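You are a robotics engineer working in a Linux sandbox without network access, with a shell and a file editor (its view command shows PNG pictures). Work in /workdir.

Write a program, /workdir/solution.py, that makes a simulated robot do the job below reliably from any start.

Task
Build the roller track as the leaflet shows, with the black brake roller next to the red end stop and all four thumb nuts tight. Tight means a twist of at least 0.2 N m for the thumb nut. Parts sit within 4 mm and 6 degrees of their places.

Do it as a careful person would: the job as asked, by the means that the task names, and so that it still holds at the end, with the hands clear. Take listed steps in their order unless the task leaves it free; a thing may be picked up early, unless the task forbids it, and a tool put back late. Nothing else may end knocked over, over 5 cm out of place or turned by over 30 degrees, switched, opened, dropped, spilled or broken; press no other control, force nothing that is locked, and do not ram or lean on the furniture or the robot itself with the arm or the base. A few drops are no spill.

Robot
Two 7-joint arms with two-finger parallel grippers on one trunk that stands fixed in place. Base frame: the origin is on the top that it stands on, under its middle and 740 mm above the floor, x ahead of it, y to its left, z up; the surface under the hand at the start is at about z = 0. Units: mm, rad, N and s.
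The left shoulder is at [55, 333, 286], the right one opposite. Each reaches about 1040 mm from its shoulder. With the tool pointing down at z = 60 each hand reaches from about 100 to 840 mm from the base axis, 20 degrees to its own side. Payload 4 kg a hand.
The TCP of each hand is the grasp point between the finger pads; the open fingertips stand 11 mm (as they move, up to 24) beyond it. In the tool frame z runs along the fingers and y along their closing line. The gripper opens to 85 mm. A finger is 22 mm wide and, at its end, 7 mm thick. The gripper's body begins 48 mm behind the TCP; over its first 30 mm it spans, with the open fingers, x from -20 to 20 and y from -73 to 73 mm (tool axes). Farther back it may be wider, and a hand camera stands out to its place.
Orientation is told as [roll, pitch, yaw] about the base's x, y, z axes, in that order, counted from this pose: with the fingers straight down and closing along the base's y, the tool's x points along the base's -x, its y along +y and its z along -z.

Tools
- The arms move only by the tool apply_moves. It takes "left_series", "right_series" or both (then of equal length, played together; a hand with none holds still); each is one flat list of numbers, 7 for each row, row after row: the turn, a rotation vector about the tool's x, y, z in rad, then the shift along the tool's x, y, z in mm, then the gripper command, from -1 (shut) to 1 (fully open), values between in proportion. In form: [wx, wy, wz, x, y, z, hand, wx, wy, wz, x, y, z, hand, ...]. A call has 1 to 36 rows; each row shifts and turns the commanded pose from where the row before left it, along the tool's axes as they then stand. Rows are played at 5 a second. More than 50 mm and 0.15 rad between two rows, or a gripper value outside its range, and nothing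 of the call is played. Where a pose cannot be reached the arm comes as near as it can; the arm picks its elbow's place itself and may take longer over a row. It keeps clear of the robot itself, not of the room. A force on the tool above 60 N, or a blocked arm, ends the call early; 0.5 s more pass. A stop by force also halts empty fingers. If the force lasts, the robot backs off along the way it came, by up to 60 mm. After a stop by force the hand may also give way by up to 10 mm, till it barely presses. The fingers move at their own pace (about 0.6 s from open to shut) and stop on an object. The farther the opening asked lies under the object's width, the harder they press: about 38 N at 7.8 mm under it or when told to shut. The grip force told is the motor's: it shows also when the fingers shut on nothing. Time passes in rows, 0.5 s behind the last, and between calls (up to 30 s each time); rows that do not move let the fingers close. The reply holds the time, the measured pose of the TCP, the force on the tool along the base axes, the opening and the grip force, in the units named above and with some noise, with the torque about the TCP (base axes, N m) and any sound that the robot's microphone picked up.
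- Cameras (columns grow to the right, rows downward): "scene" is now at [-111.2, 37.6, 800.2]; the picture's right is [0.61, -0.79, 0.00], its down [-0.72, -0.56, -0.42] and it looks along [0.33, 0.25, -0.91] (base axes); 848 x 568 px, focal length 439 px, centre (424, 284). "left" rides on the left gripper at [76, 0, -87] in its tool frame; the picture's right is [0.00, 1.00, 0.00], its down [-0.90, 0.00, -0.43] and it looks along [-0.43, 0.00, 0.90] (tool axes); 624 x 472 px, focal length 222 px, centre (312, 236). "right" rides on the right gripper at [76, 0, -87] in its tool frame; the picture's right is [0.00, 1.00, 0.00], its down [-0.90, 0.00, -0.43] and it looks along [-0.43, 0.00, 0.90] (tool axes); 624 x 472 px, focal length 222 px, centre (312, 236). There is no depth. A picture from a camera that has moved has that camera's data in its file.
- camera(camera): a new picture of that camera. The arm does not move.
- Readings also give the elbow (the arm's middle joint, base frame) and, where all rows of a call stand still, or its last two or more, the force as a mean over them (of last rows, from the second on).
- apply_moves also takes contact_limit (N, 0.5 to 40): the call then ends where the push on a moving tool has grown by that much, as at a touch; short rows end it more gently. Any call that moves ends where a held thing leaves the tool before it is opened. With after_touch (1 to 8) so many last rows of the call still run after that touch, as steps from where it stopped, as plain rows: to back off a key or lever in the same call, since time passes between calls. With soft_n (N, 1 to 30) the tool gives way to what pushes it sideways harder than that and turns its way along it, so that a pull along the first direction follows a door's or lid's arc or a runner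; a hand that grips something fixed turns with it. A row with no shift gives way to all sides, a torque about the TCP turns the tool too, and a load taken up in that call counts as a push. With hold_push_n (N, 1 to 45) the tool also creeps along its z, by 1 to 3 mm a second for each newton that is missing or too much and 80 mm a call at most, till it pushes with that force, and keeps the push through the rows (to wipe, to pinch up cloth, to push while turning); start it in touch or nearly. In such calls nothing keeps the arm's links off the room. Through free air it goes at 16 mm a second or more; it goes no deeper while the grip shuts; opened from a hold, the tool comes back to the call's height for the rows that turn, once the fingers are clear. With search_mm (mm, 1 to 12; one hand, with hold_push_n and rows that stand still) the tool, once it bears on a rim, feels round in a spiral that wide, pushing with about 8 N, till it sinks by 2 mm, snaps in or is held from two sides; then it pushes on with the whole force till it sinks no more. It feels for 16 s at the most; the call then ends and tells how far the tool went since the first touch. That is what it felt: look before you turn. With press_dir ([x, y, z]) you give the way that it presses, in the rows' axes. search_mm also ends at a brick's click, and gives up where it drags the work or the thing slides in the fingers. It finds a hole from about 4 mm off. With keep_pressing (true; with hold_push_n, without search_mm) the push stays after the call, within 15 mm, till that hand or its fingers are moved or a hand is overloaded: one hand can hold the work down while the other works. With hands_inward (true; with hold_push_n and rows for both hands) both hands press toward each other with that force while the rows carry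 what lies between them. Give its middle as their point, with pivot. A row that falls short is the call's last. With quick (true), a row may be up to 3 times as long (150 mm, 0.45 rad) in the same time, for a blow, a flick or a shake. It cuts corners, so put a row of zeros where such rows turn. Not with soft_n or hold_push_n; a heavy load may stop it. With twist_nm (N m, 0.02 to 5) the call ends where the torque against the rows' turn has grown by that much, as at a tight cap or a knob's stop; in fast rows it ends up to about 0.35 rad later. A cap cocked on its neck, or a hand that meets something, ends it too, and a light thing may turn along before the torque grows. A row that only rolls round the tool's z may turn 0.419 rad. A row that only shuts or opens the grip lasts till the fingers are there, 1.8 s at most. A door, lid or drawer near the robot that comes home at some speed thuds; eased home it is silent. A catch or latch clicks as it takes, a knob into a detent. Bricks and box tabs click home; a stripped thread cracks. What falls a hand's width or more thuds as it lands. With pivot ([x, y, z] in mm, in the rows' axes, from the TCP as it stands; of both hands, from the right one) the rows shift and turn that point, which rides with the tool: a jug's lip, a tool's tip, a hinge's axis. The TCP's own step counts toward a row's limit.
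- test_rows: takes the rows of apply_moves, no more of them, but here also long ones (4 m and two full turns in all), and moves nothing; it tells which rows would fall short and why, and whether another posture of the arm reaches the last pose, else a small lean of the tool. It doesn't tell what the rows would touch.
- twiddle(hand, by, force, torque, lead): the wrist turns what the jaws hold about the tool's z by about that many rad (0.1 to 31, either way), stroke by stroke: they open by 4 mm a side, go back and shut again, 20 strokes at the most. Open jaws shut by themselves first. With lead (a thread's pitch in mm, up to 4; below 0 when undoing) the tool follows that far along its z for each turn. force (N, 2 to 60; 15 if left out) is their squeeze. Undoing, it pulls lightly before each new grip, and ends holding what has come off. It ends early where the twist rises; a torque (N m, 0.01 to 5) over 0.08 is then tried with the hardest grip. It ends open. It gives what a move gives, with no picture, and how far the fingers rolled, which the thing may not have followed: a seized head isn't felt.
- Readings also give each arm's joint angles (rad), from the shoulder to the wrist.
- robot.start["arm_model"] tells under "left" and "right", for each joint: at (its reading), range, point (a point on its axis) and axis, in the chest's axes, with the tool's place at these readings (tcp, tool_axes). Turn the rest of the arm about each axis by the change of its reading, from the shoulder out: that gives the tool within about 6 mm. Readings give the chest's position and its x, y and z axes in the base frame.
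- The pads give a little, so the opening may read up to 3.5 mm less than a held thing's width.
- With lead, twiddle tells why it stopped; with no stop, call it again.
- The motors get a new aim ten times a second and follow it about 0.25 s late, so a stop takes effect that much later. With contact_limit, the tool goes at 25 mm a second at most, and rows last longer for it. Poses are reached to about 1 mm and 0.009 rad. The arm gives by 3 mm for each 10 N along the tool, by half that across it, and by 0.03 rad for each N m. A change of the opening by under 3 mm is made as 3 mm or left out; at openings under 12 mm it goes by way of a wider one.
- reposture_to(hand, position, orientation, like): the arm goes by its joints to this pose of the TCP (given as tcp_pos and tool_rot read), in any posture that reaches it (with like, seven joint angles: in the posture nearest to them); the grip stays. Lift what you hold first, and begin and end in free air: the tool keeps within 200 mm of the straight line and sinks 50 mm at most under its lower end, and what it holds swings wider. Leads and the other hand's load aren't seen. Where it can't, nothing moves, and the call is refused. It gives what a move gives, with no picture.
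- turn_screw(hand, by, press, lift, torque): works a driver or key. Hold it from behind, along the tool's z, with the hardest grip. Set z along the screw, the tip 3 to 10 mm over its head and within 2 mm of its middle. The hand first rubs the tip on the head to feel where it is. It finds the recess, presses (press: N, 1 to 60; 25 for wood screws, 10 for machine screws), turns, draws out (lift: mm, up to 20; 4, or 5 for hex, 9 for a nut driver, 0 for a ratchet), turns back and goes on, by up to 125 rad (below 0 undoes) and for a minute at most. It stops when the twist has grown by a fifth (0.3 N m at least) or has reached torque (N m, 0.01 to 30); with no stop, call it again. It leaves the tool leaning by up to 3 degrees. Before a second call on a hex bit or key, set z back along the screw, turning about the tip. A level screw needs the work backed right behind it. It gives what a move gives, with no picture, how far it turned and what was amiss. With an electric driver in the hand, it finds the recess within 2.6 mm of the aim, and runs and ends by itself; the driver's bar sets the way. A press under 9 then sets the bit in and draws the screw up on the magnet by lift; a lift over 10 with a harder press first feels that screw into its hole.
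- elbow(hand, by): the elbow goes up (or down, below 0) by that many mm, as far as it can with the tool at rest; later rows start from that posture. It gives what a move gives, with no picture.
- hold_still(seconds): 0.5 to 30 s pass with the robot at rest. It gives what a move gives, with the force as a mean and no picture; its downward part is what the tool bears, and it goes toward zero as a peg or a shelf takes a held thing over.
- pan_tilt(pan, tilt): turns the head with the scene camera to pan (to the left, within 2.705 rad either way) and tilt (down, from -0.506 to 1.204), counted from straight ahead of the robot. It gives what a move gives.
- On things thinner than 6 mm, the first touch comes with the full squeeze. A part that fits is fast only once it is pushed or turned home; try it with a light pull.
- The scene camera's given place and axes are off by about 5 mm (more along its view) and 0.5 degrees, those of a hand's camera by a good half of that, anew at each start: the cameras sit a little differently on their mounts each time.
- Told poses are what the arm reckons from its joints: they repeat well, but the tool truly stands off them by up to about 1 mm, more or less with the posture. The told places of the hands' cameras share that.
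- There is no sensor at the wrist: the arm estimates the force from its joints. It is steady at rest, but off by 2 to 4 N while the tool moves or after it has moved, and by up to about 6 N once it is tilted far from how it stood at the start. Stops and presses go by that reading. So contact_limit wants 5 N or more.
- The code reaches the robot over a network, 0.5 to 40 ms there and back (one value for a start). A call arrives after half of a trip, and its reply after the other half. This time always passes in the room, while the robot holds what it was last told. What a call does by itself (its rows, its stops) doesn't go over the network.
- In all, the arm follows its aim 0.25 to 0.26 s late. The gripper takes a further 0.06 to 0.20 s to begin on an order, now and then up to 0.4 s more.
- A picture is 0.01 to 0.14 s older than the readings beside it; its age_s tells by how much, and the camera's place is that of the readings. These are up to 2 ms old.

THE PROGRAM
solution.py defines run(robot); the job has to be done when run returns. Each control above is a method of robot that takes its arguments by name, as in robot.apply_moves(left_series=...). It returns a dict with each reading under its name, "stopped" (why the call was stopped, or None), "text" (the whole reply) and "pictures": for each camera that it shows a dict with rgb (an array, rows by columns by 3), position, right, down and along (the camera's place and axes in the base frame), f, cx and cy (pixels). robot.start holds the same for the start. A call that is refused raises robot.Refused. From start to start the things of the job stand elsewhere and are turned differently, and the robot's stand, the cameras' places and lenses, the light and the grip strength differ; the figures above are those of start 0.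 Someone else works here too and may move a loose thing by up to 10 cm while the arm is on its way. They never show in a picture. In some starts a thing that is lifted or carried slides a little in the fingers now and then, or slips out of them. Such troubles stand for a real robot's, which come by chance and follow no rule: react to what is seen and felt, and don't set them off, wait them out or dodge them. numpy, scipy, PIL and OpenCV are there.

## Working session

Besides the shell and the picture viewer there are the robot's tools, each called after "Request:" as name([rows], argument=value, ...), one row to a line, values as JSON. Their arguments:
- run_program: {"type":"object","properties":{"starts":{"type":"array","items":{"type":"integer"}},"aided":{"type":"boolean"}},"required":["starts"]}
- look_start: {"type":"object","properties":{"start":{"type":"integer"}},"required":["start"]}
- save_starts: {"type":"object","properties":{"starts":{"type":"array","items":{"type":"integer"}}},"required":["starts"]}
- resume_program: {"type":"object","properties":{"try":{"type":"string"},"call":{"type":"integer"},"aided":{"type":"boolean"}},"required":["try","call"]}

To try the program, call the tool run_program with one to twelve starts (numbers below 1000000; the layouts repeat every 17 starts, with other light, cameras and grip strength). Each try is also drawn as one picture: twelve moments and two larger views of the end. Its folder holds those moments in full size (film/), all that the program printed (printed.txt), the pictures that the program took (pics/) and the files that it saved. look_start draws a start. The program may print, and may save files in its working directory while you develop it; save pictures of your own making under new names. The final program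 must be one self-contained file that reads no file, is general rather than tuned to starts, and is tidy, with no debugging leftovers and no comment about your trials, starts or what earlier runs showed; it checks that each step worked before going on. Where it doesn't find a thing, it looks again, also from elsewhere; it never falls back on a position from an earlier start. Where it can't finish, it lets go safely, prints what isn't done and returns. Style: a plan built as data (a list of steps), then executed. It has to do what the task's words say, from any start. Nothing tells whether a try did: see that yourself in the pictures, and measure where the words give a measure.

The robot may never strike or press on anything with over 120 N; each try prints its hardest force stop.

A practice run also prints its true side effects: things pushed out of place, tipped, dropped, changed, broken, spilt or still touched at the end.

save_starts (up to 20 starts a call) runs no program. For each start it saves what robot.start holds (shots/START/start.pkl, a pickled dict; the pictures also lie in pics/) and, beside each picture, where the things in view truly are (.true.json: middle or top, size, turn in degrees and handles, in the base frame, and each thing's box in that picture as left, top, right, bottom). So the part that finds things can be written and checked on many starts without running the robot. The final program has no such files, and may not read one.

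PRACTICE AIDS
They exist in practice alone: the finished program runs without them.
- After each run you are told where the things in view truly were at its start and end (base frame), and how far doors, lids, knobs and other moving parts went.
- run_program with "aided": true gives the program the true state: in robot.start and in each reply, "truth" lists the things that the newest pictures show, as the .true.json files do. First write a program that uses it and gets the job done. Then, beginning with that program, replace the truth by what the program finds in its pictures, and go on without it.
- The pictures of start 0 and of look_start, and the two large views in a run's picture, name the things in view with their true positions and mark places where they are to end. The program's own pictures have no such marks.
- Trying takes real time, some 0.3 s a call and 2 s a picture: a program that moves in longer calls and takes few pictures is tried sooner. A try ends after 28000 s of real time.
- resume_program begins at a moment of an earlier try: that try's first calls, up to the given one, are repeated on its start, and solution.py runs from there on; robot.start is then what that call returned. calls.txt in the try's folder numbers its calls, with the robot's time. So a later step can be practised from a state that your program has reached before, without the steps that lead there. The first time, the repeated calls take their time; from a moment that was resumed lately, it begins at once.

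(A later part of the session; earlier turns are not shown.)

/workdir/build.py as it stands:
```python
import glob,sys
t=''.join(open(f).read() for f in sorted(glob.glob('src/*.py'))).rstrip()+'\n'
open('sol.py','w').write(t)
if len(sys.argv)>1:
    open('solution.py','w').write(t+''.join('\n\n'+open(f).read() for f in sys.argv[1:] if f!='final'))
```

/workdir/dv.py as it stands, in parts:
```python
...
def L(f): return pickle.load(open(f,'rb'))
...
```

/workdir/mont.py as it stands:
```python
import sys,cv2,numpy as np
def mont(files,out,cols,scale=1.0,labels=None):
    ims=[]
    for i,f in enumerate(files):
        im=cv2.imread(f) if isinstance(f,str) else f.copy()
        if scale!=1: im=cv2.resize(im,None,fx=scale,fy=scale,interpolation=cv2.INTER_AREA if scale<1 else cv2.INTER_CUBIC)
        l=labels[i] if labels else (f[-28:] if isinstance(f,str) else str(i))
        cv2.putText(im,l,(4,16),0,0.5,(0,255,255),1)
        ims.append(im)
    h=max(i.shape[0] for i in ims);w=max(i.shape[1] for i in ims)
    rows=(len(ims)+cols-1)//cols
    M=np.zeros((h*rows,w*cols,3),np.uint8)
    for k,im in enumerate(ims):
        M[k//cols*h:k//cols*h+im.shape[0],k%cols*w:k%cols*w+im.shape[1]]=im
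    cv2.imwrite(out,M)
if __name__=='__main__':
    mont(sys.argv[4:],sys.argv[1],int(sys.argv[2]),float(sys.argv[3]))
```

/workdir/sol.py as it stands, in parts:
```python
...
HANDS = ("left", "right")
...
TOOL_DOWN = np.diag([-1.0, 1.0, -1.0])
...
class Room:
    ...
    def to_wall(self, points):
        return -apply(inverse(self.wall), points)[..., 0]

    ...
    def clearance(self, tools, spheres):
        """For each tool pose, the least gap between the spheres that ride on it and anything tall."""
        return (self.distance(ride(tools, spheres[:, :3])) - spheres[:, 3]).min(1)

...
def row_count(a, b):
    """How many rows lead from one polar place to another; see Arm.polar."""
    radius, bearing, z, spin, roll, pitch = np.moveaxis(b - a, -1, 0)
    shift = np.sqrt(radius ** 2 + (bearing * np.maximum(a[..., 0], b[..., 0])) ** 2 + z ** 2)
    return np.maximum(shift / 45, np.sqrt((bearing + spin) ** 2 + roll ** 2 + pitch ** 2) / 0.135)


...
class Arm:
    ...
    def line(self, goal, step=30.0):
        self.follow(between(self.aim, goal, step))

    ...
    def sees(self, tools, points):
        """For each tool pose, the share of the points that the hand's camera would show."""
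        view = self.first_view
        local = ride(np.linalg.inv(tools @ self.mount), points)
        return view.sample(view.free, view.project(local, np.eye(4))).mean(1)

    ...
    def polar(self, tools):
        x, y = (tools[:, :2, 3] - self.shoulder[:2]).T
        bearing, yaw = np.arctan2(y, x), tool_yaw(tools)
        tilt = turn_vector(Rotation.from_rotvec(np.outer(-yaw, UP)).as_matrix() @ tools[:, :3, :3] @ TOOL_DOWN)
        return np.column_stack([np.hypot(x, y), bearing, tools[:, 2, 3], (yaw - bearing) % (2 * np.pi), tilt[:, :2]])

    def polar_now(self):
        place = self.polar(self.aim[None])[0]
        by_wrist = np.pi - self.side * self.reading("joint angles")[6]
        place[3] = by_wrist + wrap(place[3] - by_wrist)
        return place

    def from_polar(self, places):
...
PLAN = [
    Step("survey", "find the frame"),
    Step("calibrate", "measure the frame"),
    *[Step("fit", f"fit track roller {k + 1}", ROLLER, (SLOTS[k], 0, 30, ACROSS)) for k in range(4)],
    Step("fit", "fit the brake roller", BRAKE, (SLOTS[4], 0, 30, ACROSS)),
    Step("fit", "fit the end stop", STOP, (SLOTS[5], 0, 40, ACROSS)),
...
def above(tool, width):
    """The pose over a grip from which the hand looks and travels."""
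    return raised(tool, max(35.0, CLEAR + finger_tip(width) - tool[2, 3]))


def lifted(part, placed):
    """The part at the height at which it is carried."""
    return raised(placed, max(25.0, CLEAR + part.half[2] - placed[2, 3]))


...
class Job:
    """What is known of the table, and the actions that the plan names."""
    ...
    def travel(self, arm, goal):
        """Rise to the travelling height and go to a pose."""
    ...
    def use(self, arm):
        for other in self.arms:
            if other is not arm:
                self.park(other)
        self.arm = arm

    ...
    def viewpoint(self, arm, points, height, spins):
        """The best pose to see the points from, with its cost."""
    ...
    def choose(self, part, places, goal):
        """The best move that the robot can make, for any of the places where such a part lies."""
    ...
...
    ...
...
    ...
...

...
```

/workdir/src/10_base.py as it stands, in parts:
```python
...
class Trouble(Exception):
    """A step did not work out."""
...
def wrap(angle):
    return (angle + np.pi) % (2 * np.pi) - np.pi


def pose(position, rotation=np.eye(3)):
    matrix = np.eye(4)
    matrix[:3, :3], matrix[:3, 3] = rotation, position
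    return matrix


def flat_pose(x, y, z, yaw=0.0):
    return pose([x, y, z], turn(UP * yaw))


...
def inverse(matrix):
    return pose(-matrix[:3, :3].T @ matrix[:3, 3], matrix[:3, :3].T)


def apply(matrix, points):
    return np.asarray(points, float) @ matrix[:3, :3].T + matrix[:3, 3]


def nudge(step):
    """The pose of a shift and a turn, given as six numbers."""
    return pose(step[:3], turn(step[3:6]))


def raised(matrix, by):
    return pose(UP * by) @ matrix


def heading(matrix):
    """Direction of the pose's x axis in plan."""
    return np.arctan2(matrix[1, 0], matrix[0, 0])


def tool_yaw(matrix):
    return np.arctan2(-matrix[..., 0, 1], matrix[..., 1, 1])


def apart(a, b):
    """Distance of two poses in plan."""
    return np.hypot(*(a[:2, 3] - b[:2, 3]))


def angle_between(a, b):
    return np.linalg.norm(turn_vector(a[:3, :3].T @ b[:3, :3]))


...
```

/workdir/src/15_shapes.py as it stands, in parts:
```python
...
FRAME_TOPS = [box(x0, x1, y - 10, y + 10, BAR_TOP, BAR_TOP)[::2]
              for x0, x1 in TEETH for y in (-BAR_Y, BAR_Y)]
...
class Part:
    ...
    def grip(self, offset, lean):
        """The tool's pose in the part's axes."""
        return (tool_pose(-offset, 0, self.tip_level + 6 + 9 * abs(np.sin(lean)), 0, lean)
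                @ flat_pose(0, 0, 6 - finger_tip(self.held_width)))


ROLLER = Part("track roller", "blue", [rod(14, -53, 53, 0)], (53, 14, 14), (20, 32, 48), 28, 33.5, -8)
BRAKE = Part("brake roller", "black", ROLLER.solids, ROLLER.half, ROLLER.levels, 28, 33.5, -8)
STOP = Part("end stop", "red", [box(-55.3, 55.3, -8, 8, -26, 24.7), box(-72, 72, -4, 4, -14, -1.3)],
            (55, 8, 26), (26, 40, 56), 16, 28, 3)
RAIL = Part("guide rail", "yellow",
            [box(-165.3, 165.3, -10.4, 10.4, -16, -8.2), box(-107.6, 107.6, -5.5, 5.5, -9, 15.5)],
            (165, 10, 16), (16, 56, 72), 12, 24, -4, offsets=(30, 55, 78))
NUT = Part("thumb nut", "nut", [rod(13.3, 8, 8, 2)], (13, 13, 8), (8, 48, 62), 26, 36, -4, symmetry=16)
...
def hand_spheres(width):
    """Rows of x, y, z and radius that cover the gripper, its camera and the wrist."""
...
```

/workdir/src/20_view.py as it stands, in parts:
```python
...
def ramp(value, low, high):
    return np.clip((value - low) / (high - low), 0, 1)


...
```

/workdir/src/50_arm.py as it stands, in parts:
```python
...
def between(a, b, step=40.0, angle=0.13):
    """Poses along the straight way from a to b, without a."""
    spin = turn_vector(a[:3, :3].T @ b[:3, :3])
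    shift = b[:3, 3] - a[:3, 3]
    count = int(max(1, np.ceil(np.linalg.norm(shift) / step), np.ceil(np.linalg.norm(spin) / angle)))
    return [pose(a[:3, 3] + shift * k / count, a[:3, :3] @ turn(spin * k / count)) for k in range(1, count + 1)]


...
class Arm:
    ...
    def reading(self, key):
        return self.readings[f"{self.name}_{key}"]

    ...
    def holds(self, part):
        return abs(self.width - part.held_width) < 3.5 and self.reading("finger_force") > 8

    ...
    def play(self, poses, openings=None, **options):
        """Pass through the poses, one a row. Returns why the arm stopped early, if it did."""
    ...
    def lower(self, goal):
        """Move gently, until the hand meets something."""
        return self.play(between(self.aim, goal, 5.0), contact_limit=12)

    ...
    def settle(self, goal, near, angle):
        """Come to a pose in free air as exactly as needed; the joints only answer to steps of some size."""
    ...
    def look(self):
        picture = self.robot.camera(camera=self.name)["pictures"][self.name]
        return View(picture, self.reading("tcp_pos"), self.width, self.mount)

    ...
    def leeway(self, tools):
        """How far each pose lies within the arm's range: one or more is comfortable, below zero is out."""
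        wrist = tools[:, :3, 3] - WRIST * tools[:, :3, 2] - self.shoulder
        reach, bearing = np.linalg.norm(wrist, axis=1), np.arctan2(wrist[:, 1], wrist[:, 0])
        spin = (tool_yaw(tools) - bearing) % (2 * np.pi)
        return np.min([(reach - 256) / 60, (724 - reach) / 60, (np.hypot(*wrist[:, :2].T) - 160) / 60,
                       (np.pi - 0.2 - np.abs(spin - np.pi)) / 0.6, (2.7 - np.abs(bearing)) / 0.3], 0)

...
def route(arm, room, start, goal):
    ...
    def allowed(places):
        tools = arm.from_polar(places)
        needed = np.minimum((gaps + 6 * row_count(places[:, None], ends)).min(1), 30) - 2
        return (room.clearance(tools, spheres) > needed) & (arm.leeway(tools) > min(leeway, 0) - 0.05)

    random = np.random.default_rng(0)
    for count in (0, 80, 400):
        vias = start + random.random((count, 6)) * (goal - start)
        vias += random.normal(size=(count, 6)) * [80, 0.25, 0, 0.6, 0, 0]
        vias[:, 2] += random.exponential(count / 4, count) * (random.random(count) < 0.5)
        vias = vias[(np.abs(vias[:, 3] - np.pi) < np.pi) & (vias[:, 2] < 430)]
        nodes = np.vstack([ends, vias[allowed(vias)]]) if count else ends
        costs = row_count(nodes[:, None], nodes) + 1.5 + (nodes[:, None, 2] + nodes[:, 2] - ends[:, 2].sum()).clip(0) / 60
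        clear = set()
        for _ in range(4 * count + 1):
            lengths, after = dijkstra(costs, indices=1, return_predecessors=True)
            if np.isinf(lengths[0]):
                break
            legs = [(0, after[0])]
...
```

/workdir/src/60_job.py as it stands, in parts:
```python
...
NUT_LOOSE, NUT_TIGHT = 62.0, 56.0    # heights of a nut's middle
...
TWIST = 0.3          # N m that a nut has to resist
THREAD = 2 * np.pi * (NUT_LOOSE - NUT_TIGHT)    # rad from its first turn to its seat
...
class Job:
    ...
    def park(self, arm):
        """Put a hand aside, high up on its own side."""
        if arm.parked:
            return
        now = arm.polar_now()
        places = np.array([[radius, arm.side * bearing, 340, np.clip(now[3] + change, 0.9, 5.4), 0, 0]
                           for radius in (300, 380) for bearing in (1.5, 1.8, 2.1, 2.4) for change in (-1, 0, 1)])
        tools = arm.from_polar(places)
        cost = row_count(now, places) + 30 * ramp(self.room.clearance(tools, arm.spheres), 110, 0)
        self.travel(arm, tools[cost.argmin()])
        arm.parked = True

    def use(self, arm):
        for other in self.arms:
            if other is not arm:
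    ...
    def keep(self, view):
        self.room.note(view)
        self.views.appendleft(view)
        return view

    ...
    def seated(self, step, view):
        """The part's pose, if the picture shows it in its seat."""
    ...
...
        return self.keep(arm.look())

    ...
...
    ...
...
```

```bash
            raise Trouble(f"the {part.name} is not in the fingers as it should be")
        arm.load = part, best[1]
        return best[1]

    def insert(self, step, move):
        """Carry the part over its seat, measure both in one picture, and set it in."""
        arm, part = move.arm, step.part
        turned = inverse(self.frame @ flat_pose(*step.seat)) @ move.goal
        aside = flat_pose(*self.frame[:3, 1] * -24 * np.sign(step.seat[1]) * (part is RAIL))
        hover = aside @ lifted(part, move.goal)
        lead = (STUD_TOP if part in (RAIL, NUT) else BAR_TOP) + part.half[2] + 5 - step.seat[2]
        for _ in range(3):
            self.travel(arm, hover @ inverse(arm.load[1]))
            view = arm.look()
            hold = self.measure_load(arm, view)
            seat = self.seat_in(view, step, [(part.body, view.tool @ hold)]) @ turned @ inverse(hold)
            if np.isinf(effort(arm, self.room, seat[None], hand_spheres(part.opening))[0]):
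                break
            arm.line(raised(seat, lead))
            arm.settle(raised(seat, lead), *((0.5, 0.002) if part is RAIL else (0.9, 0.012)))
            arm.lower(raised(arm.aim, seat[2, 3] - 2 - arm.tool[2, 3]))
            if arm.tool[2, 3] > seat[2, 3] + 3.5 and arm.holds(part):
                down = [float(value) for value in -arm.aim[2, :3]]
                arm.play([arm.aim] * 3, hold_push_n=8, search_mm=4, press_dir=down)
            if not arm.holds(part):
                break
            if arm.tool[2, 3] < seat[2, 3] + 3.5:
                return
        raise Trouble(f"the {part.name} did not go into its seat")

    def set_down(self, arm, spot):
        """Lay the part on the table."""
        part, hold = arm.load
        self.travel(arm, lifted(part, spot) @ inverse(hold))
        with suppress(Trouble):
            hold = self.measure_load(arm, arm.look())
        arm.line(raised(spot, 14) @ inverse(hold))
        arm.lower(raised(spot, -2) @ inverse(hold))

    def release(self, arm, opening):
        """Let go, rise and look at the place."""
        arm.load = None
        arm.grip(opening)
        arm.line(above(arm.aim, opening), 20)
        return self.keep(arm.look())

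    def recover(self):
        """After trouble: empty the hand with care, and see how things stand."""
        arm = self.arm
        if arm is None or arm.parked:
            return
        if arm.load is not None and arm.holds(arm.load[0]):
            part, hold = arm.load
            placed = arm.aim @ hold
            for spot in islice(self.free_spots(part, placed[:3, 3], heading(placed) + np.array([0, 0.8, -0.8])), 200):
                tools = np.array([spot, lifted(part, spot)]) @ inverse(hold)
                if effort(arm, self.room, tools, arm.spheres).max() < 1:
                    with suppress(Trouble):
                        self.set_down(arm, spot)
                    break
            if arm.holds(part):
                arm.lower(raised(arm.aim, part.half[2] - (arm.aim @ hold)[2, 3] - 2))
        self.release(arm, max(arm.width + 7, 34))

    # ------------------------------------------------------------ the plan's actions

    def survey(self, _):
        """Find the frame, the wall and the leaflets."""
        if self.views:
            pan, tilt = self.robot.start["head pan, tilt"]
            self.robot.pan_tilt(pan=pan + 0.35 * (-1) ** len(self.views), tilt=min(tilt, 1.1))
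            self.look_from_head()
        else:
            for view in [arm.first_view for arm in self.arms] + [View(self.robot.start["pictures"]["scene"])]:
                self.keep(view)
        score, frame = search_frame(self.views)
        if score < 0.4:
            raise Trouble("the frame is not in view")
        self.room.find_wall(frame)
        self.frame = flat_pose(*frame[:3, 3], heading(self.room.wall) - ACROSS)
        leaflets = search_leaflets(self.views, TABLE, self.frame, heading(self.room.wall), 5)
        self.room.leaflets = [place for score, place in leaflets
                              if score > 0.5 and 60 < apply(inverse(self.frame), place[:3, 3])[1] < 330]

    def calibrate(self, _):
        """Let each hand see the frame from several sides; that measures the frame and the hand's camera."""
        tops = apply(self.frame, np.vstack(FRAME_TOPS))
        views = {}
        for arm in reversed(self.arms):
            self.use(arm)
            arm.opening, arm.mount, views[arm] = 85, MOUNT, []
            for spin in sorted((0.9, 2.4, 3.9, 5.4), reverse=bool(arm.polar_now()[3] > np.pi)):
                cost, tool = self.viewpoint(arm, tops, 150, (spin - 0.3, spin, spin + 0.3))
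                if cost < 7:
                    self.travel(arm, tool)
                    views[arm].append(arm.look())
        frame, doubt = self.frame, 20.0
        for arm in sorted(self.arms, key=lambda arm: np.linalg.norm(arm.shoulder - frame[:3, 3])):
            error, measured, share = calibrate(views[arm], frame, doubt)
            if share < 0.35:
                raise Trouble("the frame was not seen well")
            arm.mount = MOUNT @ error
            for view in views[arm]:
                view.camera = view.tool @ arm.mount
                del view.free
            frame, doubt = levelled(measured), 0.7
        views = sum(views.values(), [])
        self.frame = frame if stop_end_votes(views, frame) > 0 else frame @ flat_pose(0, 0, 0, np.pi)
        for index, leaflet in enumerate(self.room.leaflets):
            window = Window(*leaflet[:2, 3], 300, 300, 2.5)
            score, place = search_leaflets(views, window, frame, heading(leaflet), 1)[0]
            if score > 0.6 and apart(place, leaflet) < 40:
                self.room.leaflets[index] = place
        for view in views:
            self.room.note(view)
        self.views.appendleft(views[-1])

    def fit(self, step):
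        """Take a part to its seat, by way of a spot on the table if no hand reaches both."""
        part, goal = step.part, self.frame @ flat_pose(*step.seat)
        for _ in range(4):
            move = self.approach(part, goal)
            placed = self.seated(step, self.views[0]) if overlap(part, move.lying, goal) else None
            if placed is None:
                self.pick(part, move)
                if move.relay:
                    self.set_down(move.arm, move.goal)
                else:
                    self.insert(step, move)
                view = self.release(move.arm, part.opening)
                if move.relay:
                    continue
                placed = self.seated(step, view)
            if placed is not None:
                self.fitted[step] = placed
                return
            break
        raise Trouble(f"the {part.name} is not in its seat")

    def sector(self, arm, stud):
        """The widest range of tool yaws in which a hand can turn a nut."""
        place = arm.polar(tool_pose(*stud, 0)[None])[0]
        room_for_elbow = self.room.to_wall((arm.shoulder + stud) / 2).clip(max=self.room.to_wall(arm.shoulder))
        half = np.clip((room_for_elbow - 140) / 130, 0.8, 2.4)
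        spins = np.pi + np.arange(-half, half + 0.01, 0.1)
        tools = arm.from_polar([[*place[:3], spin, 0, 0] for spin in spins])
        spheres = hand_spheres(NUT.opening)
        free = (arm.leeway(tools) > 0) & (self.room.clearance(tools, spheres) > 12)
        runs = [list(run) for ok, run in groupby(zip(spins, free), key=lambda pair: pair[1]) if ok]
        run = max(runs, key=len, default=[(np.pi, False)])
        return place[1] + run[0][0], place[1] + run[-1][0]

    def tighten(self, step):
        """Run a nut down in strokes of the wrist, until it resists with enough twist."""
        stud = apply(self.frame, [*step.seat[:2], NUT_TIGHT + 20])
        sectors = {arm: self.sector(arm, stud) for arm in self.arms}
        arm = max(self.arms, key=lambda arm: np.ptp(sectors[arm]) * (1.5 if arm is self.arm else 1))
        low, high = sectors[arm]
        if high - low < 0.5:
            raise Trouble("no hand can turn this nut")
        self.use(arm)
        arm.opening = NUT.opening
        yaw = np.clip(low + (tool_yaw(arm.aim) - low) % (2 * np.pi), low + min(1.0, high - low), high)
        over = above(tool_pose(*stud, yaw), NUT.opening)
        if apart(arm.aim, over) > 8 or angle_between(arm.aim, over) > 0.1:
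            self.travel(arm, over)
            self.keep(arm.look())
        nut = self.seated(step, self.views[0])
        if nut is None:
            fitting = next(other for other in self.fitted if other.part is NUT and other.seat == step.seat)
            del self.fitted[fitting]
            self.turned[step] = 0
            self.fit(fitting)
            raise Trouble("the nut had left its stud")
        stud[:2] = nut[:2, 3]
        arm.line(raised(tool_pose(*stud, yaw), 22))
        arm.lower(tool_pose(*stud, yaw))
        if arm.tool[2, 3] > stud[2] + 4:
            raise Trouble("the fingers came down on something")
        twists = [0.0]
        while max(twists) < TWIST or sum(twist > 0.15 for twist in twists) < 2:
            done = self.turned.get(step, 0.0)
            if done > THREAD + 14:
                break
            length = min(high - low, max(THREAD - 0.5 - done, 0.9 if max(twists) < 0.15 else 0.6))
            start = yaw if yaw - low > min(length, 1.0) else min(high, max(low + length, (low + high + length) / 2))
            end = max(low, start - length)
            twists.append(self.stroke(arm, stud, yaw, start, end))
            self.turned[step], yaw = done + start - end, end
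        view = self.release(arm, NUT.opening)
        if max(twists) < 0.75 * TWIST or self.seated(step, view) is None:
            self.turned[step] = THREAD / 2
            raise Trouble("the nut is not tight")

    @staticmethod
    def stroke(arm, stud, yaw, start, end):
        """Turn back open from yaw to start, then shut to end. Returns the twist that the nut resisted with."""
        def roll(a, b):
            return [tool_pose(*stud, angle) for angle in np.linspace(a, b, int(abs(b - a) / 0.4) + 2)[1:]]

        back, forth = roll(yaw, start), [tool_pose(*stud, start)] + roll(start, end)
        back = between(arm.aim, tool_pose(*stud, yaw)) + back
        stopped = arm.play(back + forth, [NUT.opening] * len(back) + [0] * len(forth))
        held, torque = arm.holds(NUT), arm.reading("torque")[2]
        arm.grip(NUT.opening)
        if stopped or not held:
            raise Trouble(stopped or "the fingers did not get the nut")
        return torque - arm.reading("torque")[2]

    def inspect(self, _):
        """See that all parts are still in their seats, and refit any that is not."""
        unseen = list(self.fitted)
        for x in (0, -90, 90):
            view = self.look_at(apply(self.frame, [x, 0, 0]), 120, 190)
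            unseen = [step for step in unseen if view is None or self.seated(step, view) is None]
            if not unseen:
                return
        raise Trouble("not confirmed: " + ", ".join(step.text for step in unseen))

    def leave(self):
        for arm in sorted(self.arms, key=lambda arm: arm is not self.arm):
            with suppress(Trouble):
                self.park(arm)

    def carry_out(self, step):
        """Try a step several times. Returns whether it is done."""
        for _ in range(1 if step.action == "inspect" else ATTEMPTS):
            try:
                getattr(self, step.action)(step)
                return True
            except (Trouble, self.robot.Refused) as trouble:
                print(f"{step.text}: {trouble}")
            with suppress(Trouble, self.robot.Refused):
                self.recover()
        return False


def overlap(part, a, b):
    """Whether two poses of a part can only be the same piece."""
    along, across = np.abs(apply(inverse(b), a[:3, 3])[:2])
    return along < 1.2 * part.half[0] and across < part.half[1] + 6


def apply_each(poses, point):
    return ride(poses, np.array([point]))[:, 0]


def run(robot):
    job = Job(robot)
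    left_to_do = list(PLAN)
    while left_to_do and job.carry_out(left_to_do[0]):
        left_to_do.pop(0)
    if job.frame is not None:
        job.leave()
    print("Not done: " + "; ".join(step.text for step in left_to_do) if left_to_do else "The track is built.")
E
python3 - <<'E'
p='/workdir/src/10_base.py';t=open(p).read()
t=t.replace('from dataclasses import dataclass\n','from contextlib import suppress\nfrom dataclasses import dataclass, replace\n').replace('from itertools import product','from itertools import groupby, islice, product')
open(p,'w').write(t)
E
python3 build.py; python3 -c "import sol"; wc sol.py
```

```text
 1437  8264 68103 sol.py
```

```bash
cd /workdir && wc -l src/* && cat > mock.py <<'E'
from dv import *
import sys
LAY=L('lay.pkl')
class Mock:
    class Refused(Exception): pass
    def __init__(s,n):
        s.start=L(f'shots/{n}/start.pkl');s.r=dict(s.start);s.rows=0;s.job=None;s.gap=99;s.top=0
        s.T={h:pose(s.r[h+'_tcp_pos'],Rotation.from_euler('xyz',s.r[h+'_tool_rot']).as_matrix()@TOOL_DOWN) for h in HANDS}
    def test_rows(s,**k): return {'text':'ok'}
    def apply_moves(s,**k):
        for a in s.job.arms:
            h=a.name
            if h+'_series' in k:
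                q=list(s.r[h+'_joint angles']);sp=a.polar_now()[3]
                for r in np.reshape(k[h+'_series'],(-1,7)):
                    assert np.linalg.norm(r[3:6])<=50 and (np.linalg.norm(r[:3])<=.15 or (np.linalg.norm(r[[0,1,3,4,5]])<1e-3 and abs(r[2])<=.419)),r
                    s.T[h]=s.T[h]@nudge(np.r_[r[3:6],r[:3]]);s.rows+=1
                    sp+=wrap(a.polar(s.T[h][None])[0,3]-sp);assert 0<sp<6.29,sp
                    s.gap=min(s.gap,s.job.room.clearance(s.T[h][None],a.spheres)[0])
                    if a.load: s.top=max(s.top,s.T[h][2,3])
                q[6]=a.side*(np.pi-sp);s.r[h+'_joint angles']=q
                s.r[h+'_tcp_pos']=s.T[h][:3,3];s.r[h+'_tool_rot']=Rotation.from_matrix(s.T[h][:3,:3]@TOOL_DOWN).as_euler('xyz')
        return {**{k:v for k,v in s.r.items() if k.startswith(HANDS)},'stopped':None,'text':''}
for n in map(int,sys.argv[1:]) if len(sys.argv)>1 else range(17):
    t0=time.time();r=Mock(n);J=Job(r);r.job=J;J.survey(None);o=[]
    try:
        tops=apply(J.frame,np.vstack(FRAME_TOPS))
        for arm in reversed(J.arms):
            J.use(arm);c=[]
            for spin in sorted((0.9,2.4,3.9,5.4),reverse=bool(arm.polar_now()[3]>np.pi)):
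                cost,tool=J.viewpoint(arm,tops,150,(spin-.3,spin,spin+.3));c.append(f'{arm.sees(tool[None],tops)[0]*100:.0f}'+('!' if cost>=7 else ''))
                if cost<7: J.travel(arm,tool)
            o.append('cal'+arm.name[0]+'/'.join(c))
        things={p:[flat_pose(*x['centre'],np.radians(x['yaw'])+(np.pi/2 if p in(ROLLER,BRAKE,STOP) else 0)) for x in LAY[n]['things'] if x['name']==p.name] for p in (ROLLER,BRAKE,STOP,RAIL,NUT)}
        for st in PLAN:
            if st.action=='fit':
                p=st.part;goal=J.frame@flat_pose(*st.seat)
                while things[p]:
                    m=J.choose(p,[(.5,x) for x in things[p]],goal)
                    if m is None: o.append(p.name[:2]+' NONE');break
                    a=m.arm;a.opening=p.opening;J.travel(a,above(m.lying@m.grip,p.opening));a.line(m.lying@m.grip);a.load=(p,inverse(m.grip))
                    J.travel(a,lifted(p,m.goal)@m.grip);a.line(m.goal@m.grip);a.load=None;a.line(above(a.aim,p.opening))
                    things[p]=[x for x in things[p] if apart(x,m.lying)>1]
                    lean=-np.arcsin(m.grip[0,2])
                    o.append(p.name[:2]+a.name[0].upper()+(f'{lean:+.1f}' if abs(lean)>.01 else '')+('relay' if m.relay else '')+(f'({m.cost+1.5:.1f})' if m.cost>.5 else ''))
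                    if not m.relay: break
                    things[p]=[m.goal]+things[p]
                else: o.append(p.name[:2]+' missing')
            if st.action=='tighten':
                stud=apply(J.frame,[*st.seat[:2],76]);o.append('['+','.join(f'{np.ptp(J.sector(a,stud)):.1f}' for a in J.arms)+']')
        J.leave()
    except Trouble as e: o.append('TROUBLE '+str(e))
    print(n,' '.join(o),f'| rows {r.rows} gap {r.gap:.0f} top {r.top:.0f} {time.time()-t0:.0f}s',flush=True)
E
python3 mock.py
```

```text
   94 src/10_base.py
  116 src/15_shapes.py
  112 src/20_view.py
   94 src/30_search.py
  167 src/40_fit.py
   49 src/45_room.py
  205 src/50_arm.py
  600 src/60_job.py
 1437 total
0 calr96/93/98/96 call98/100/100/96 trL trL trL-0.2 trL-0.2 brL-0.2 enL-0.2 guL guL-0.4(2.2) thL [4.8,0.0] thL [4.8,0.0] thR [0.0,4.8] thR-0.4 [4.8,4.8] | rows 636 gap 26 top 141 2s
1 calr95/100/100/98 call100/96/100/96 trL trL-0.2 trR(2.0) trR brR enR guR guR thR [4.8,4.8] thR-0.2 [4.8,4.8] thR-0.4 [4.8,0.0] th missing [4.8,4.8] | rows 626 gap 31 top 139 2s
2 calr100/96/98/96 call96/98/98/100 trL-0.2 trL-0.2 trL-0.2 trL-0.2 brL enL guL guR thR+0.4 [0.0,0.0] thL [4.8,0.0] thL [4.8,4.8] thR-0.2 [4.8,4.8] | rows 739 gap 27 top 139 2s
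3 calr100/100/100/96 call100/99/100/96 trL trL trL trL brL enR guR guR-0.2 thR [0.0,4.8] thR-0.2 [4.8,4.8] thL-0.2(2.4) [4.8,4.8] thL-0.2(2.1) [4.8,4.8] | rows 676 gap 19 top 139 2s
4 calr95/88/98/96 call97/96/100/98 trL trL trL trL-0.2 brL enL-0.2 guL guL-0.2 thL [4.8,0.0] thL [4.8,0.0] thR [0.0,4.8] thR [4.8,4.8] | rows 614 gap 34 top 141 2s
5 calr95/91/98/96 call98/95/100/97 trL trL-0.2 trL-0.2 trL-0.2(2.0) brL-0.4(2.0) enL-0.2 guL guL-0.4 thL [4.8,0.0] thL [4.8,0.0] thR [0.0,3.0] thR-0.2 [4.8,4.8] | rows 630 gap 29 top 181 2s
6 calr94/88/89/96 call100/99/100/96 trL trL trL trL brL-0.2 enL-0.2 guL guL thL [4.8,0.0] thL [4.8,0.0] thR [0.0,4.8] thR-0.2 [4.8,4.8] | rows 630 gap 38 top 141 2s
7 calr100/99/100/96 call97/100/97/100 trL-0.2 trL-0.2 trL trL brL enL guL guL thR [0.0,4.8] thR+0.2 [4.8,0.0] thL [4.8,4.8] thL-0.2 [4.8,4.8] | rows 677 gap 28 top 139 2s
8 calr100/96/98/96 call96/100/98/100 trL-0.2 trL-0.2 trL-0.2 trL-0.2 brL enL guL guR(2.2) thR+0.4 [0.0,0.0] thL [4.8,0.0] thL [4.8,4.8] thL [4.8,4.8] | rows 670 gap 16 top 139 2s
9 calr100/100/100/96 call96/100/99/100 trR trR trL-0.4(2.8) trL-0.4(2.3) brL-0.4(2.5) enL guL guL thL-0.2 [0.0,4.8] thL-0.2 [2.2,2.6] thL+0.2 [4.8,4.8] thR [4.8,4.8] | rows 681 gap 23 top 139 2s
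10 calr100/100/100/96 call96/100/97/100 trL trL trL-0.2 trL-0.2 brL-0.2 enL guL guL thL-0.2 [0.0,4.8] thL [4.8,4.8] thR [4.8,4.8] thL-0.2(2.4) [4.8,4.8] | rows 636 gap 23 top 139 2s
11 calr100/100/100/96 call96/100/97/100 trL trL trL trL brL enL guL guL thL-0.2 [0.0,4.8] thL [4.8,4.8] thL [4.8,4.8] thL [4.8,4.8] | rows 587 gap 24 top 139 2s
12 calr96/82/86/96 call96/100/100/95 trL trL trL trL brL enL guL guL thL-0.2 [4.8,0.0] thL-0.4 [4.8,0.0] thL-0.4 [0.0,4.8] thR+0.4(2.5) [4.8,0.0] | rows 647 gap 29 top 139 2s
13 calr100/98/100/96 call100/100/100/96 trL-0.2 trL-0.2 trL-0.2 trL-0.2 brL-0.2 enR guR guR thR-0.2 [0.0,4.8] thL [4.8,4.8] thL-0.2 [4.8,4.8] thL-0.2 [4.8,4.8] | rows 701 gap 21 top 143 2s
14 TROUBLE no clear way for the arm | rows 0 gap 99 top 0 2s
15 TROUBLE no clear way for the arm | rows 0 gap 99 top 0 2s
16 calr100/98/100/95 call100/96/100/95 trL trL trL trL brL enR guR guR thR [4.8,4.8] thR-0.4 [4.8,4.8] thR-0.4 [4.8,0.0] thL-0.4(2.9) [4.8,4.8] | rows 697 gap 22 top 148 2s
```

```bash
cd /workdir && python3 - <<'E'
p='src/50_arm.py';t=open(p).read()
t=t.replace('''        vias += random.normal(size=(count, 6)) * [80, 0.25, 0, 0.6, 0, 0]
''','''        vias += random.normal(size=(count, 6)) * [80, 0.25, 0, 0.6, 0, 0]
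        vias[::3, 0] = random.uniform(165, 300, len(vias[::3]))
''')
open(p,'w').write(t)
p='src/60_job.py';t=open(p).read()
a=t.index('    def sector(self');b=t.index('    def inspect(self')
t=t[:a]+'''    def sectors(self, stud):
        """For each hand and lean, the widest range of yaws in which it can turn a nut: (worth, arm, grip, low, high)."""
        for arm, lean in product(self.arms, (0, -0.3, 0.3, -0.42, 0.42)):
            grip = NUT.grip(0, lean)
            room_for_elbow = self.room.to_wall(np.array([arm.shoulder, (arm.shoulder + stud) / 2])).min()
            half = np.clip((room_for_elbow - 140) / 130, 1.2, 2.4)
            yaws = np.arctan2(*(stud - arm.shoulder)[1::-1]) + np.pi + np.arange(-half, half + 0.01, 0.1)
            tools = np.array([flat_pose(*stud, yaw) @ grip for yaw in yaws])
            free = (arm.leeway(tools) > 0.05) & (self.room.clearance(tools, hand_spheres(NUT.opening)) > 12)
            for usable, run_ in groupby(zip(yaws, free), key=lambda pair: pair[1]):
                low, *_, high = [yaw for yaw, _ in run_] * 2
                if usable and high - low > 0.55:
                    yield (high - low) * (0.3 if lean else 1) * (1.5 if arm is self.arm else 1), arm, grip, low, high

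    def tighten(self, step):
        """Run a nut down in strokes of the wrist, until it resists with enough twist."""
        stud = apply(self.frame, [*step.seat[:2], NUT_TIGHT + 0.5])
        sectors = list(self.sectors(stud))
        if not sectors:
            raise Trouble("no hand can turn this nut")
        _, arm, grip, low, high = max(sectors, key=lambda sector: sector[0])
        self.use(arm)
        arm.opening = NUT.opening
        middle = (low + high) / 2
        yaw = np.clip(middle + wrap(tool_yaw(arm.aim) - middle), low, high)
        over = above(flat_pose(*stud, yaw) @ grip, NUT.opening)
        if apart(arm.aim, over) > 8 or angle_between(arm.aim, over) > 0.1:
            self.travel(arm, over)
            self.keep(arm.look())
        nut = self.seated(step, self.views[0])
        if nut is None:
            fitting = next(other for other in PLAN if other.seat == step.seat)
            self.fitted.pop(fitting, None)
            self.turned[step] = 0.0
            self.fit(fitting)
            raise Trouble("the nut had left its stud")
        stud[:2] = nut[:2, 3]
        tool = flat_pose(*stud, yaw) @ grip
        arm.line(raised(tool, 24))
        arm.settle(raised(tool, 24), 1.0, 0.015)
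        arm.lower(tool)
        if arm.tool[2, 3] > tool[2, 3] + 4:
            raise Trouble("the fingers came down on something")
        twists = [0.0]
        while max(twists) < TWIST or sum(twist > TWIST / 2 for twist in twists) < 2:
            done = self.turned.get(step, 0.0)
            if done > THREAD + 14:
                break
            length = min(high - low, max(THREAD - done, 0.9 if max(twists) < TWIST / 2 else 0.6))
            start = yaw if yaw - low > min(length, 1.5) else middle + length / 2
            end = max(low, start - length)
            twists.append(self.stroke(arm, stud, grip, yaw, start, end))
            self.turned[step], yaw = done + start - end, end
        view = self.release(arm, NUT.opening)
        if max(twists) < 0.75 * TWIST or self.seated(step, view) is None:
            self.turned[step] = THREAD / 2
            raise Trouble("the nut is not tight")

    @staticmethod
    def stroke(arm, stud, grip, yaw, start, end):
        """Turn back open from yaw to start, then shut to end. Returns the twist that the nut resisted with."""
        def roll(a, b):
            step = 0.4 if grip[2, 2] < -0.999 else 0.14
            return [flat_pose(*stud, angle) @ grip for angle in np.linspace(a, b, int(abs(b - a) / step) + 2)]

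        back, forth = roll(yaw, start), roll(start, end)
        back[:1] = between(arm.aim, back[0])
        stopped = arm.play(back + forth, [NUT.opening] * len(back) + [0] * len(forth))
        held, torque = arm.holds(NUT), arm.reading("torque")[2]
        arm.grip(NUT.opening)
        if stopped or not held:
            raise Trouble(stopped or "the fingers did not get the nut")
        return torque - arm.reading("torque")[2]

'''+t[b:]
open(p,'w').write(t)
p='mock.py';t=open(p).read()
t=t.replace('''stud=apply(J.frame,[*st.seat[:2],76]);o.append('['+','.join(f'{np.ptp(J.sector(a,stud)):.1f}' for a in J.arms)+']')''','''stud=apply(J.frame,[*st.seat[:2],56.5]);_,a,g,lo,hi=max(J.sectors(stud),key=lambda x:x[0]);o.append(f'[{a.name[0]}{hi-lo:.1f}'+(f'{-np.arcsin(g[0,2]):+.1f}' if g[2,2]>-.999 else '')+']');J.use(a);J.travel(a,above(flat_pose(*stud,lo)@g,36))''')
open(p,'w').write(t)
E
python3 build.py; python3 mock.py 2 8 9 12 14 15
```

```text
2 calr100/96/98/96 call96/98/98/100 trL-0.2 trL-0.2 trL-0.2 trL-0.2 brL enL guL guR thR+0.4 [l2.8-0.4] thL [l4.8] thL [l4.8] thR-0.2 [r4.8] | rows 816 gap 27 top 139 2s
8 calr100/96/98/96 call96/100/98/100 trL-0.2 trL-0.2 trL-0.2 trL-0.2 brL enL guL guR(2.2) thR+0.4 [l3.0-0.4] thL [l4.8] thL [l4.8] thL [l4.8] | rows 696 gap 16 top 139 2s
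9 calr100/100/100/96 call96/100/99/100 trR trR trL-0.4(2.8) trL-0.4(2.3) brL-0.4(2.5) enL guL guL thL-0.2 [r4.8] thR [r2.6] thR-0.2 [r4.8] thL-0.2 [l4.8] | rows 788 gap 23 top 139 2s
12 calr96/82/86/96 call96/100/100/95 trL trL trL trL brL enL guL guL thL-0.2 [l4.8] thL-0.4 [l4.8] thL-0.4 [r4.8] thR+0.4 [l4.8] | rows 694 gap 29 top 139 2s
14 TROUBLE no clear way for the arm | rows 0 gap 99 top 0 3s
15 calr96/96/100/96 TROUBLE no clear way for the arm | rows 106 gap 28 top 0 3s
```

```bash
cd /workdir && cat > t8.py <<'E'
import sys;sys.argv=['x','0']
exec(open('mock.py').read().split('for n in map')[0])
for n in (14,15):
    r=Mock(n);J=Job(r);r.job=J;J.survey(None);a=J.arms[0]
    print(a.polar_now(),J.room.to_wall(a.shoulder),heading(J.room.wall),[l[:2,3] for l in J.room.leaflets],J.room.clearance(a.aim[None],a.spheres),a.leeway(a.aim[None]))
    for rad in (170,200,230):
        print(rad,[J.room.clearance(a.from_polar([[rad,.8,340,s,0,0]]),a.spheres)[0].round() for s in (.5,1,1.5,2,3,4,5,5.7)],a.leeway(a.from_polar([[rad,.8,340,3,0,0]])))
E
python3 t8.py
```

```text
[539.48  -0.74 370.4    0.74   0.     0.  ] 247.56991474487876 0.8028513630244394 [array([456.,   0.])] [103.35] [0.9]
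170 [np.float64(27.0), np.float64(10.0), np.float64(1.0), np.float64(6.0), np.float64(-30.0), np.float64(-3.0), np.float64(3.0), np.float64(27.0)] [0.17]
200 [np.float64(1.0), np.float64(-20.0), np.float64(-29.0), np.float64(-24.0), np.float64(-60.0), np.float64(-33.0), np.float64(-27.0), np.float64(-3.0)] [0.67]
230 [np.float64(-29.0), np.float64(-50.0), np.float64(-59.0), np.float64(-54.0), np.float64(-90.0), np.float64(-63.0), np.float64(-57.0), np.float64(-33.0)] [1.17]
[562.16  -0.79 370.4    0.79   0.     0.  ] 257.2771105726264 0.7679449756953378 [array([444.,  16.])] [132.82] [0.62]
170 [np.float64(27.0), np.float64(19.0), np.float64(11.0), np.float64(17.0), np.float64(-20.0), np.float64(9.0), np.float64(14.0), np.float64(32.0)] [0.17]
200 [np.float64(9.0), np.float64(-11.0), np.float64(-19.0), np.float64(-13.0), np.float64(-50.0), np.float64(-21.0), np.float64(-16.0), np.float64(8.0)] [0.67]
230 [np.float64(-21.0), np.float64(-41.0), np.float64(-49.0), np.float64(-43.0), np.float64(-80.0), np.float64(-51.0), np.float64(-46.0), np.float64(-22.0)] [1.17]
```

```bash
cd /workdir && python3 - <<'E'
p='src/60_job.py';t=open(p).read()
a=t.index('        now = arm.polar_now()\n        places = np.array([[radius, arm.side');b=t.index('        self.travel(arm, tools[cost.argmin()])')
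t=t[:a]+'''        now = arm.polar_now()
        places = np.array([[radius, arm.side * bearing, 340, np.clip(now[3] + change, 0.9, 5.4), 0, 0]
                           for radius in (190, 300) for bearing in (-0.2, 0, 0.2, 1.2, 1.6) for change in (-1, 0, 1)])
        tools = arm.from_polar(places)
        cost = row_count(now, places) + 30 * ramp(self.room.clearance(tools, arm.spheres), 80, 0)
        cost += 0.2 * np.maximum(0, 600 - arm.side * tools[:, 1, 3])
        for index, place in enumerate(places):
            arc = np.linspace([place[0], now[1], *place[2:]], place, 12)
            cost[index] += 1000 * (self.room.to_wall(arm.from_polar(arc)[:, :3, 3]).min() < 95)
'''+t[b:]
open(p,'w').write(t)
E
python3 build.py; python3 mock.py 14 15 0 6 12
```

```text
14 calr100/98/100/96 call100/98/96/100 trL trL trR trR-0.2(2.2) brR enR guR guR thR-0.2 [r4.8] thR [r4.8] thR [r4.8] thR [r4.8] | rows 635 gap 18 top 139 2s
15 calr96/96/100/96 call100/98/96/100 trL trL+0.2 trR trR brR enR guR guR thR [r3.3] thR [r4.8] thR [r4.8] thR [r4.8] | rows 625 gap 14 top 139 2s
0 calr96/93/98/96 call98/100/100/96 trL trL trL-0.2 trL-0.2 brL-0.2 enL-0.2 guL guL-0.4(2.2) thL [l4.8] thL [l4.8] thR [r4.8] thR-0.4 [r4.8] | rows 660 gap 26 top 141 2s
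6 calr94/88/89/96 call100/99/100/96 trL trL trL trL brL-0.2 enL-0.2 guL guL thL [l4.8] thL [l4.8] thR [r4.8] thR-0.2 [l4.8] | rows 692 gap 39 top 141 2s
12 calr96/82/86/96 call96/100/100/95 trL trL trL trL brL enL guL guL thL-0.2 [l4.8] thL-0.4 [l4.8] thL-0.4 [r4.8] thR+0.4 [l4.8] | rows 681 gap 29 top 139 2s
```

```bash
cd /workdir && ls && wc -l src/*.py && cat build.py dev.py dv.py
```

```text
build.py
c13.pkl
cs.py
dev.py
dv.py
frames.pkl
geo.py
lay.pkl
lay.py
m1.py
m7.pkl
mock.py
mont.py
pics
runs
shots
sol.py
solution.py
src
start0
state007.pkl
t1.py
t2.py
t3.py
t4.py
t5.py
t6.py
t7.py
t8.py
v
x1.py
x2.py
x3.py
xlib.py
   94 src/10_base.py
  116 src/15_shapes.py
  112 src/20_view.py
   94 src/30_search.py
  167 src/40_fit.py
   49 src/45_room.py
  206 src/50_arm.py
  608 src/60_job.py
 1446 total
import glob,sys
t=''.join(open(f).read() for f in sorted(glob.glob('src/*.py'))).rstrip()+'\n'
open('sol.py','w').write(t)
if len(sys.argv)>1:
    open('solution.py','w').write(t+''.join('\n\n'+open(f).read() for f in sys.argv[1:] if f!='final'))
import pickle as _pk
class Rec:
    def __init__(s,robot):
        s._r=robot;s.start=robot.start;s.Refused=robot.Refused;s.n=0;s.last={};s.truth=robot.start.get('truth')
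    def __getattr__(s,name):
        def f(**k):
            r=getattr(s._r,name)(**k);s.n+=1
            if r.get('truth'): s.truth=r['truth']
            if name=='camera':
                d=dict(r['pictures'][k['camera']]);d['st']=dict(s.last);d['truth']=r.get('truth');d['cam']=k['camera']
                d.pop('rgb');_pk.dump(d,open(f'c{s.n:04d}.pkl','wb'))
            elif name!='test_rows':
                s.last={a:b for a,b in r.items() if a not in('pictures','truth')}
                extra=[l for l in r['text'].split('\n') if not l.startswith(('time_s','left_','right_','chest','head','left joints','right joints'))]
                if extra: print(f'   [{s.n} {name} t={r.get("time_s")}]',' | '.join(extra))
            return r
        return f
np.set_printoptions(precision=2,suppress=True,linewidth=200)
def p6(T): return np.r_[T[:3,3],1000*turn_vector(T[:3,:3])].round(1)
from sol import *
import pickle,json,time,glob
from mont import mont
np.set_printoptions(precision=2,suppress=True,linewidth=200)
def L(f): return pickle.load(open(f,'rb'))
def LV(f,h,mount=MOUNT):
    c=L(f);return View(c,c['st'][h+'_tcp_pos'],c['st'][h+'_width'],mount)
def draw(v,things,box=None,s=2,grip=False,pts=()):
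    im=cv2.resize(np.ascontiguousarray(v.rgb[...,::-1]).astype(np.uint8),None,fx=s,fy=s,interpolation=cv2.INTER_CUBIC)
    for solids,P in things:
        p,n=outline(v,solids,P,v.free,2.5)
        if len(p):
            for q in v.project(apply(P,p)): cv2.circle(im,tuple(np.round((q+.5)*s-.5).astype(int)),0 if s<4 else 1,(255,0,255),-1)
    for q in pts: cv2.circle(im,tuple(np.round((np.array(q)+.5)*s-.5).astype(int)),1,(0,255,255),-1)
    if grip:
        c,_=cv2.findContours(cv2.resize(v.free,None,fx=s,fy=s,interpolation=0).astype(np.uint8),cv2.RETR_LIST,cv2.CHAIN_APPROX_NONE);cv2.drawContours(im,c,-1,(0,0,255),1)
    if box: im=im[box[1]*s:box[3]*s,box[0]*s:box[2]*s]
    return im
def p6(T): return np.r_[T[:3,3],1000*turn_vector(T[:3,:3])]
import os
def pics(run):
    run=glob.glob(f'runs/{run:03d}_*')[0] if isinstance(run,int) else run
    ks=sorted(glob.glob(run+'/c[0-9]*.pkl'));ps=sorted((p for p in glob.glob(run+'/pics/*.png') if not os.path.basename(p).startswith('000_')),key=lambda p:int(os.path.basename(p).split('_')[0]))
    return {int(os.path.basename(k)[1:5]):(k,p) for k,p in zip(ks,ps)}
def RV(run,n,mounts=None):
    k,p=pics(run)[n];c=L(k);c['rgb']=cv2.imread(p)[...,::-1];h=c['cam']
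    if h=='scene': v=View(c)
    else: v=View(c,c['st'][h+'_tcp_pos'],c['st'][h+'_width'],mounts[h] if mounts else c.get('mount',MOUNT))
    v.c=c;return v
```

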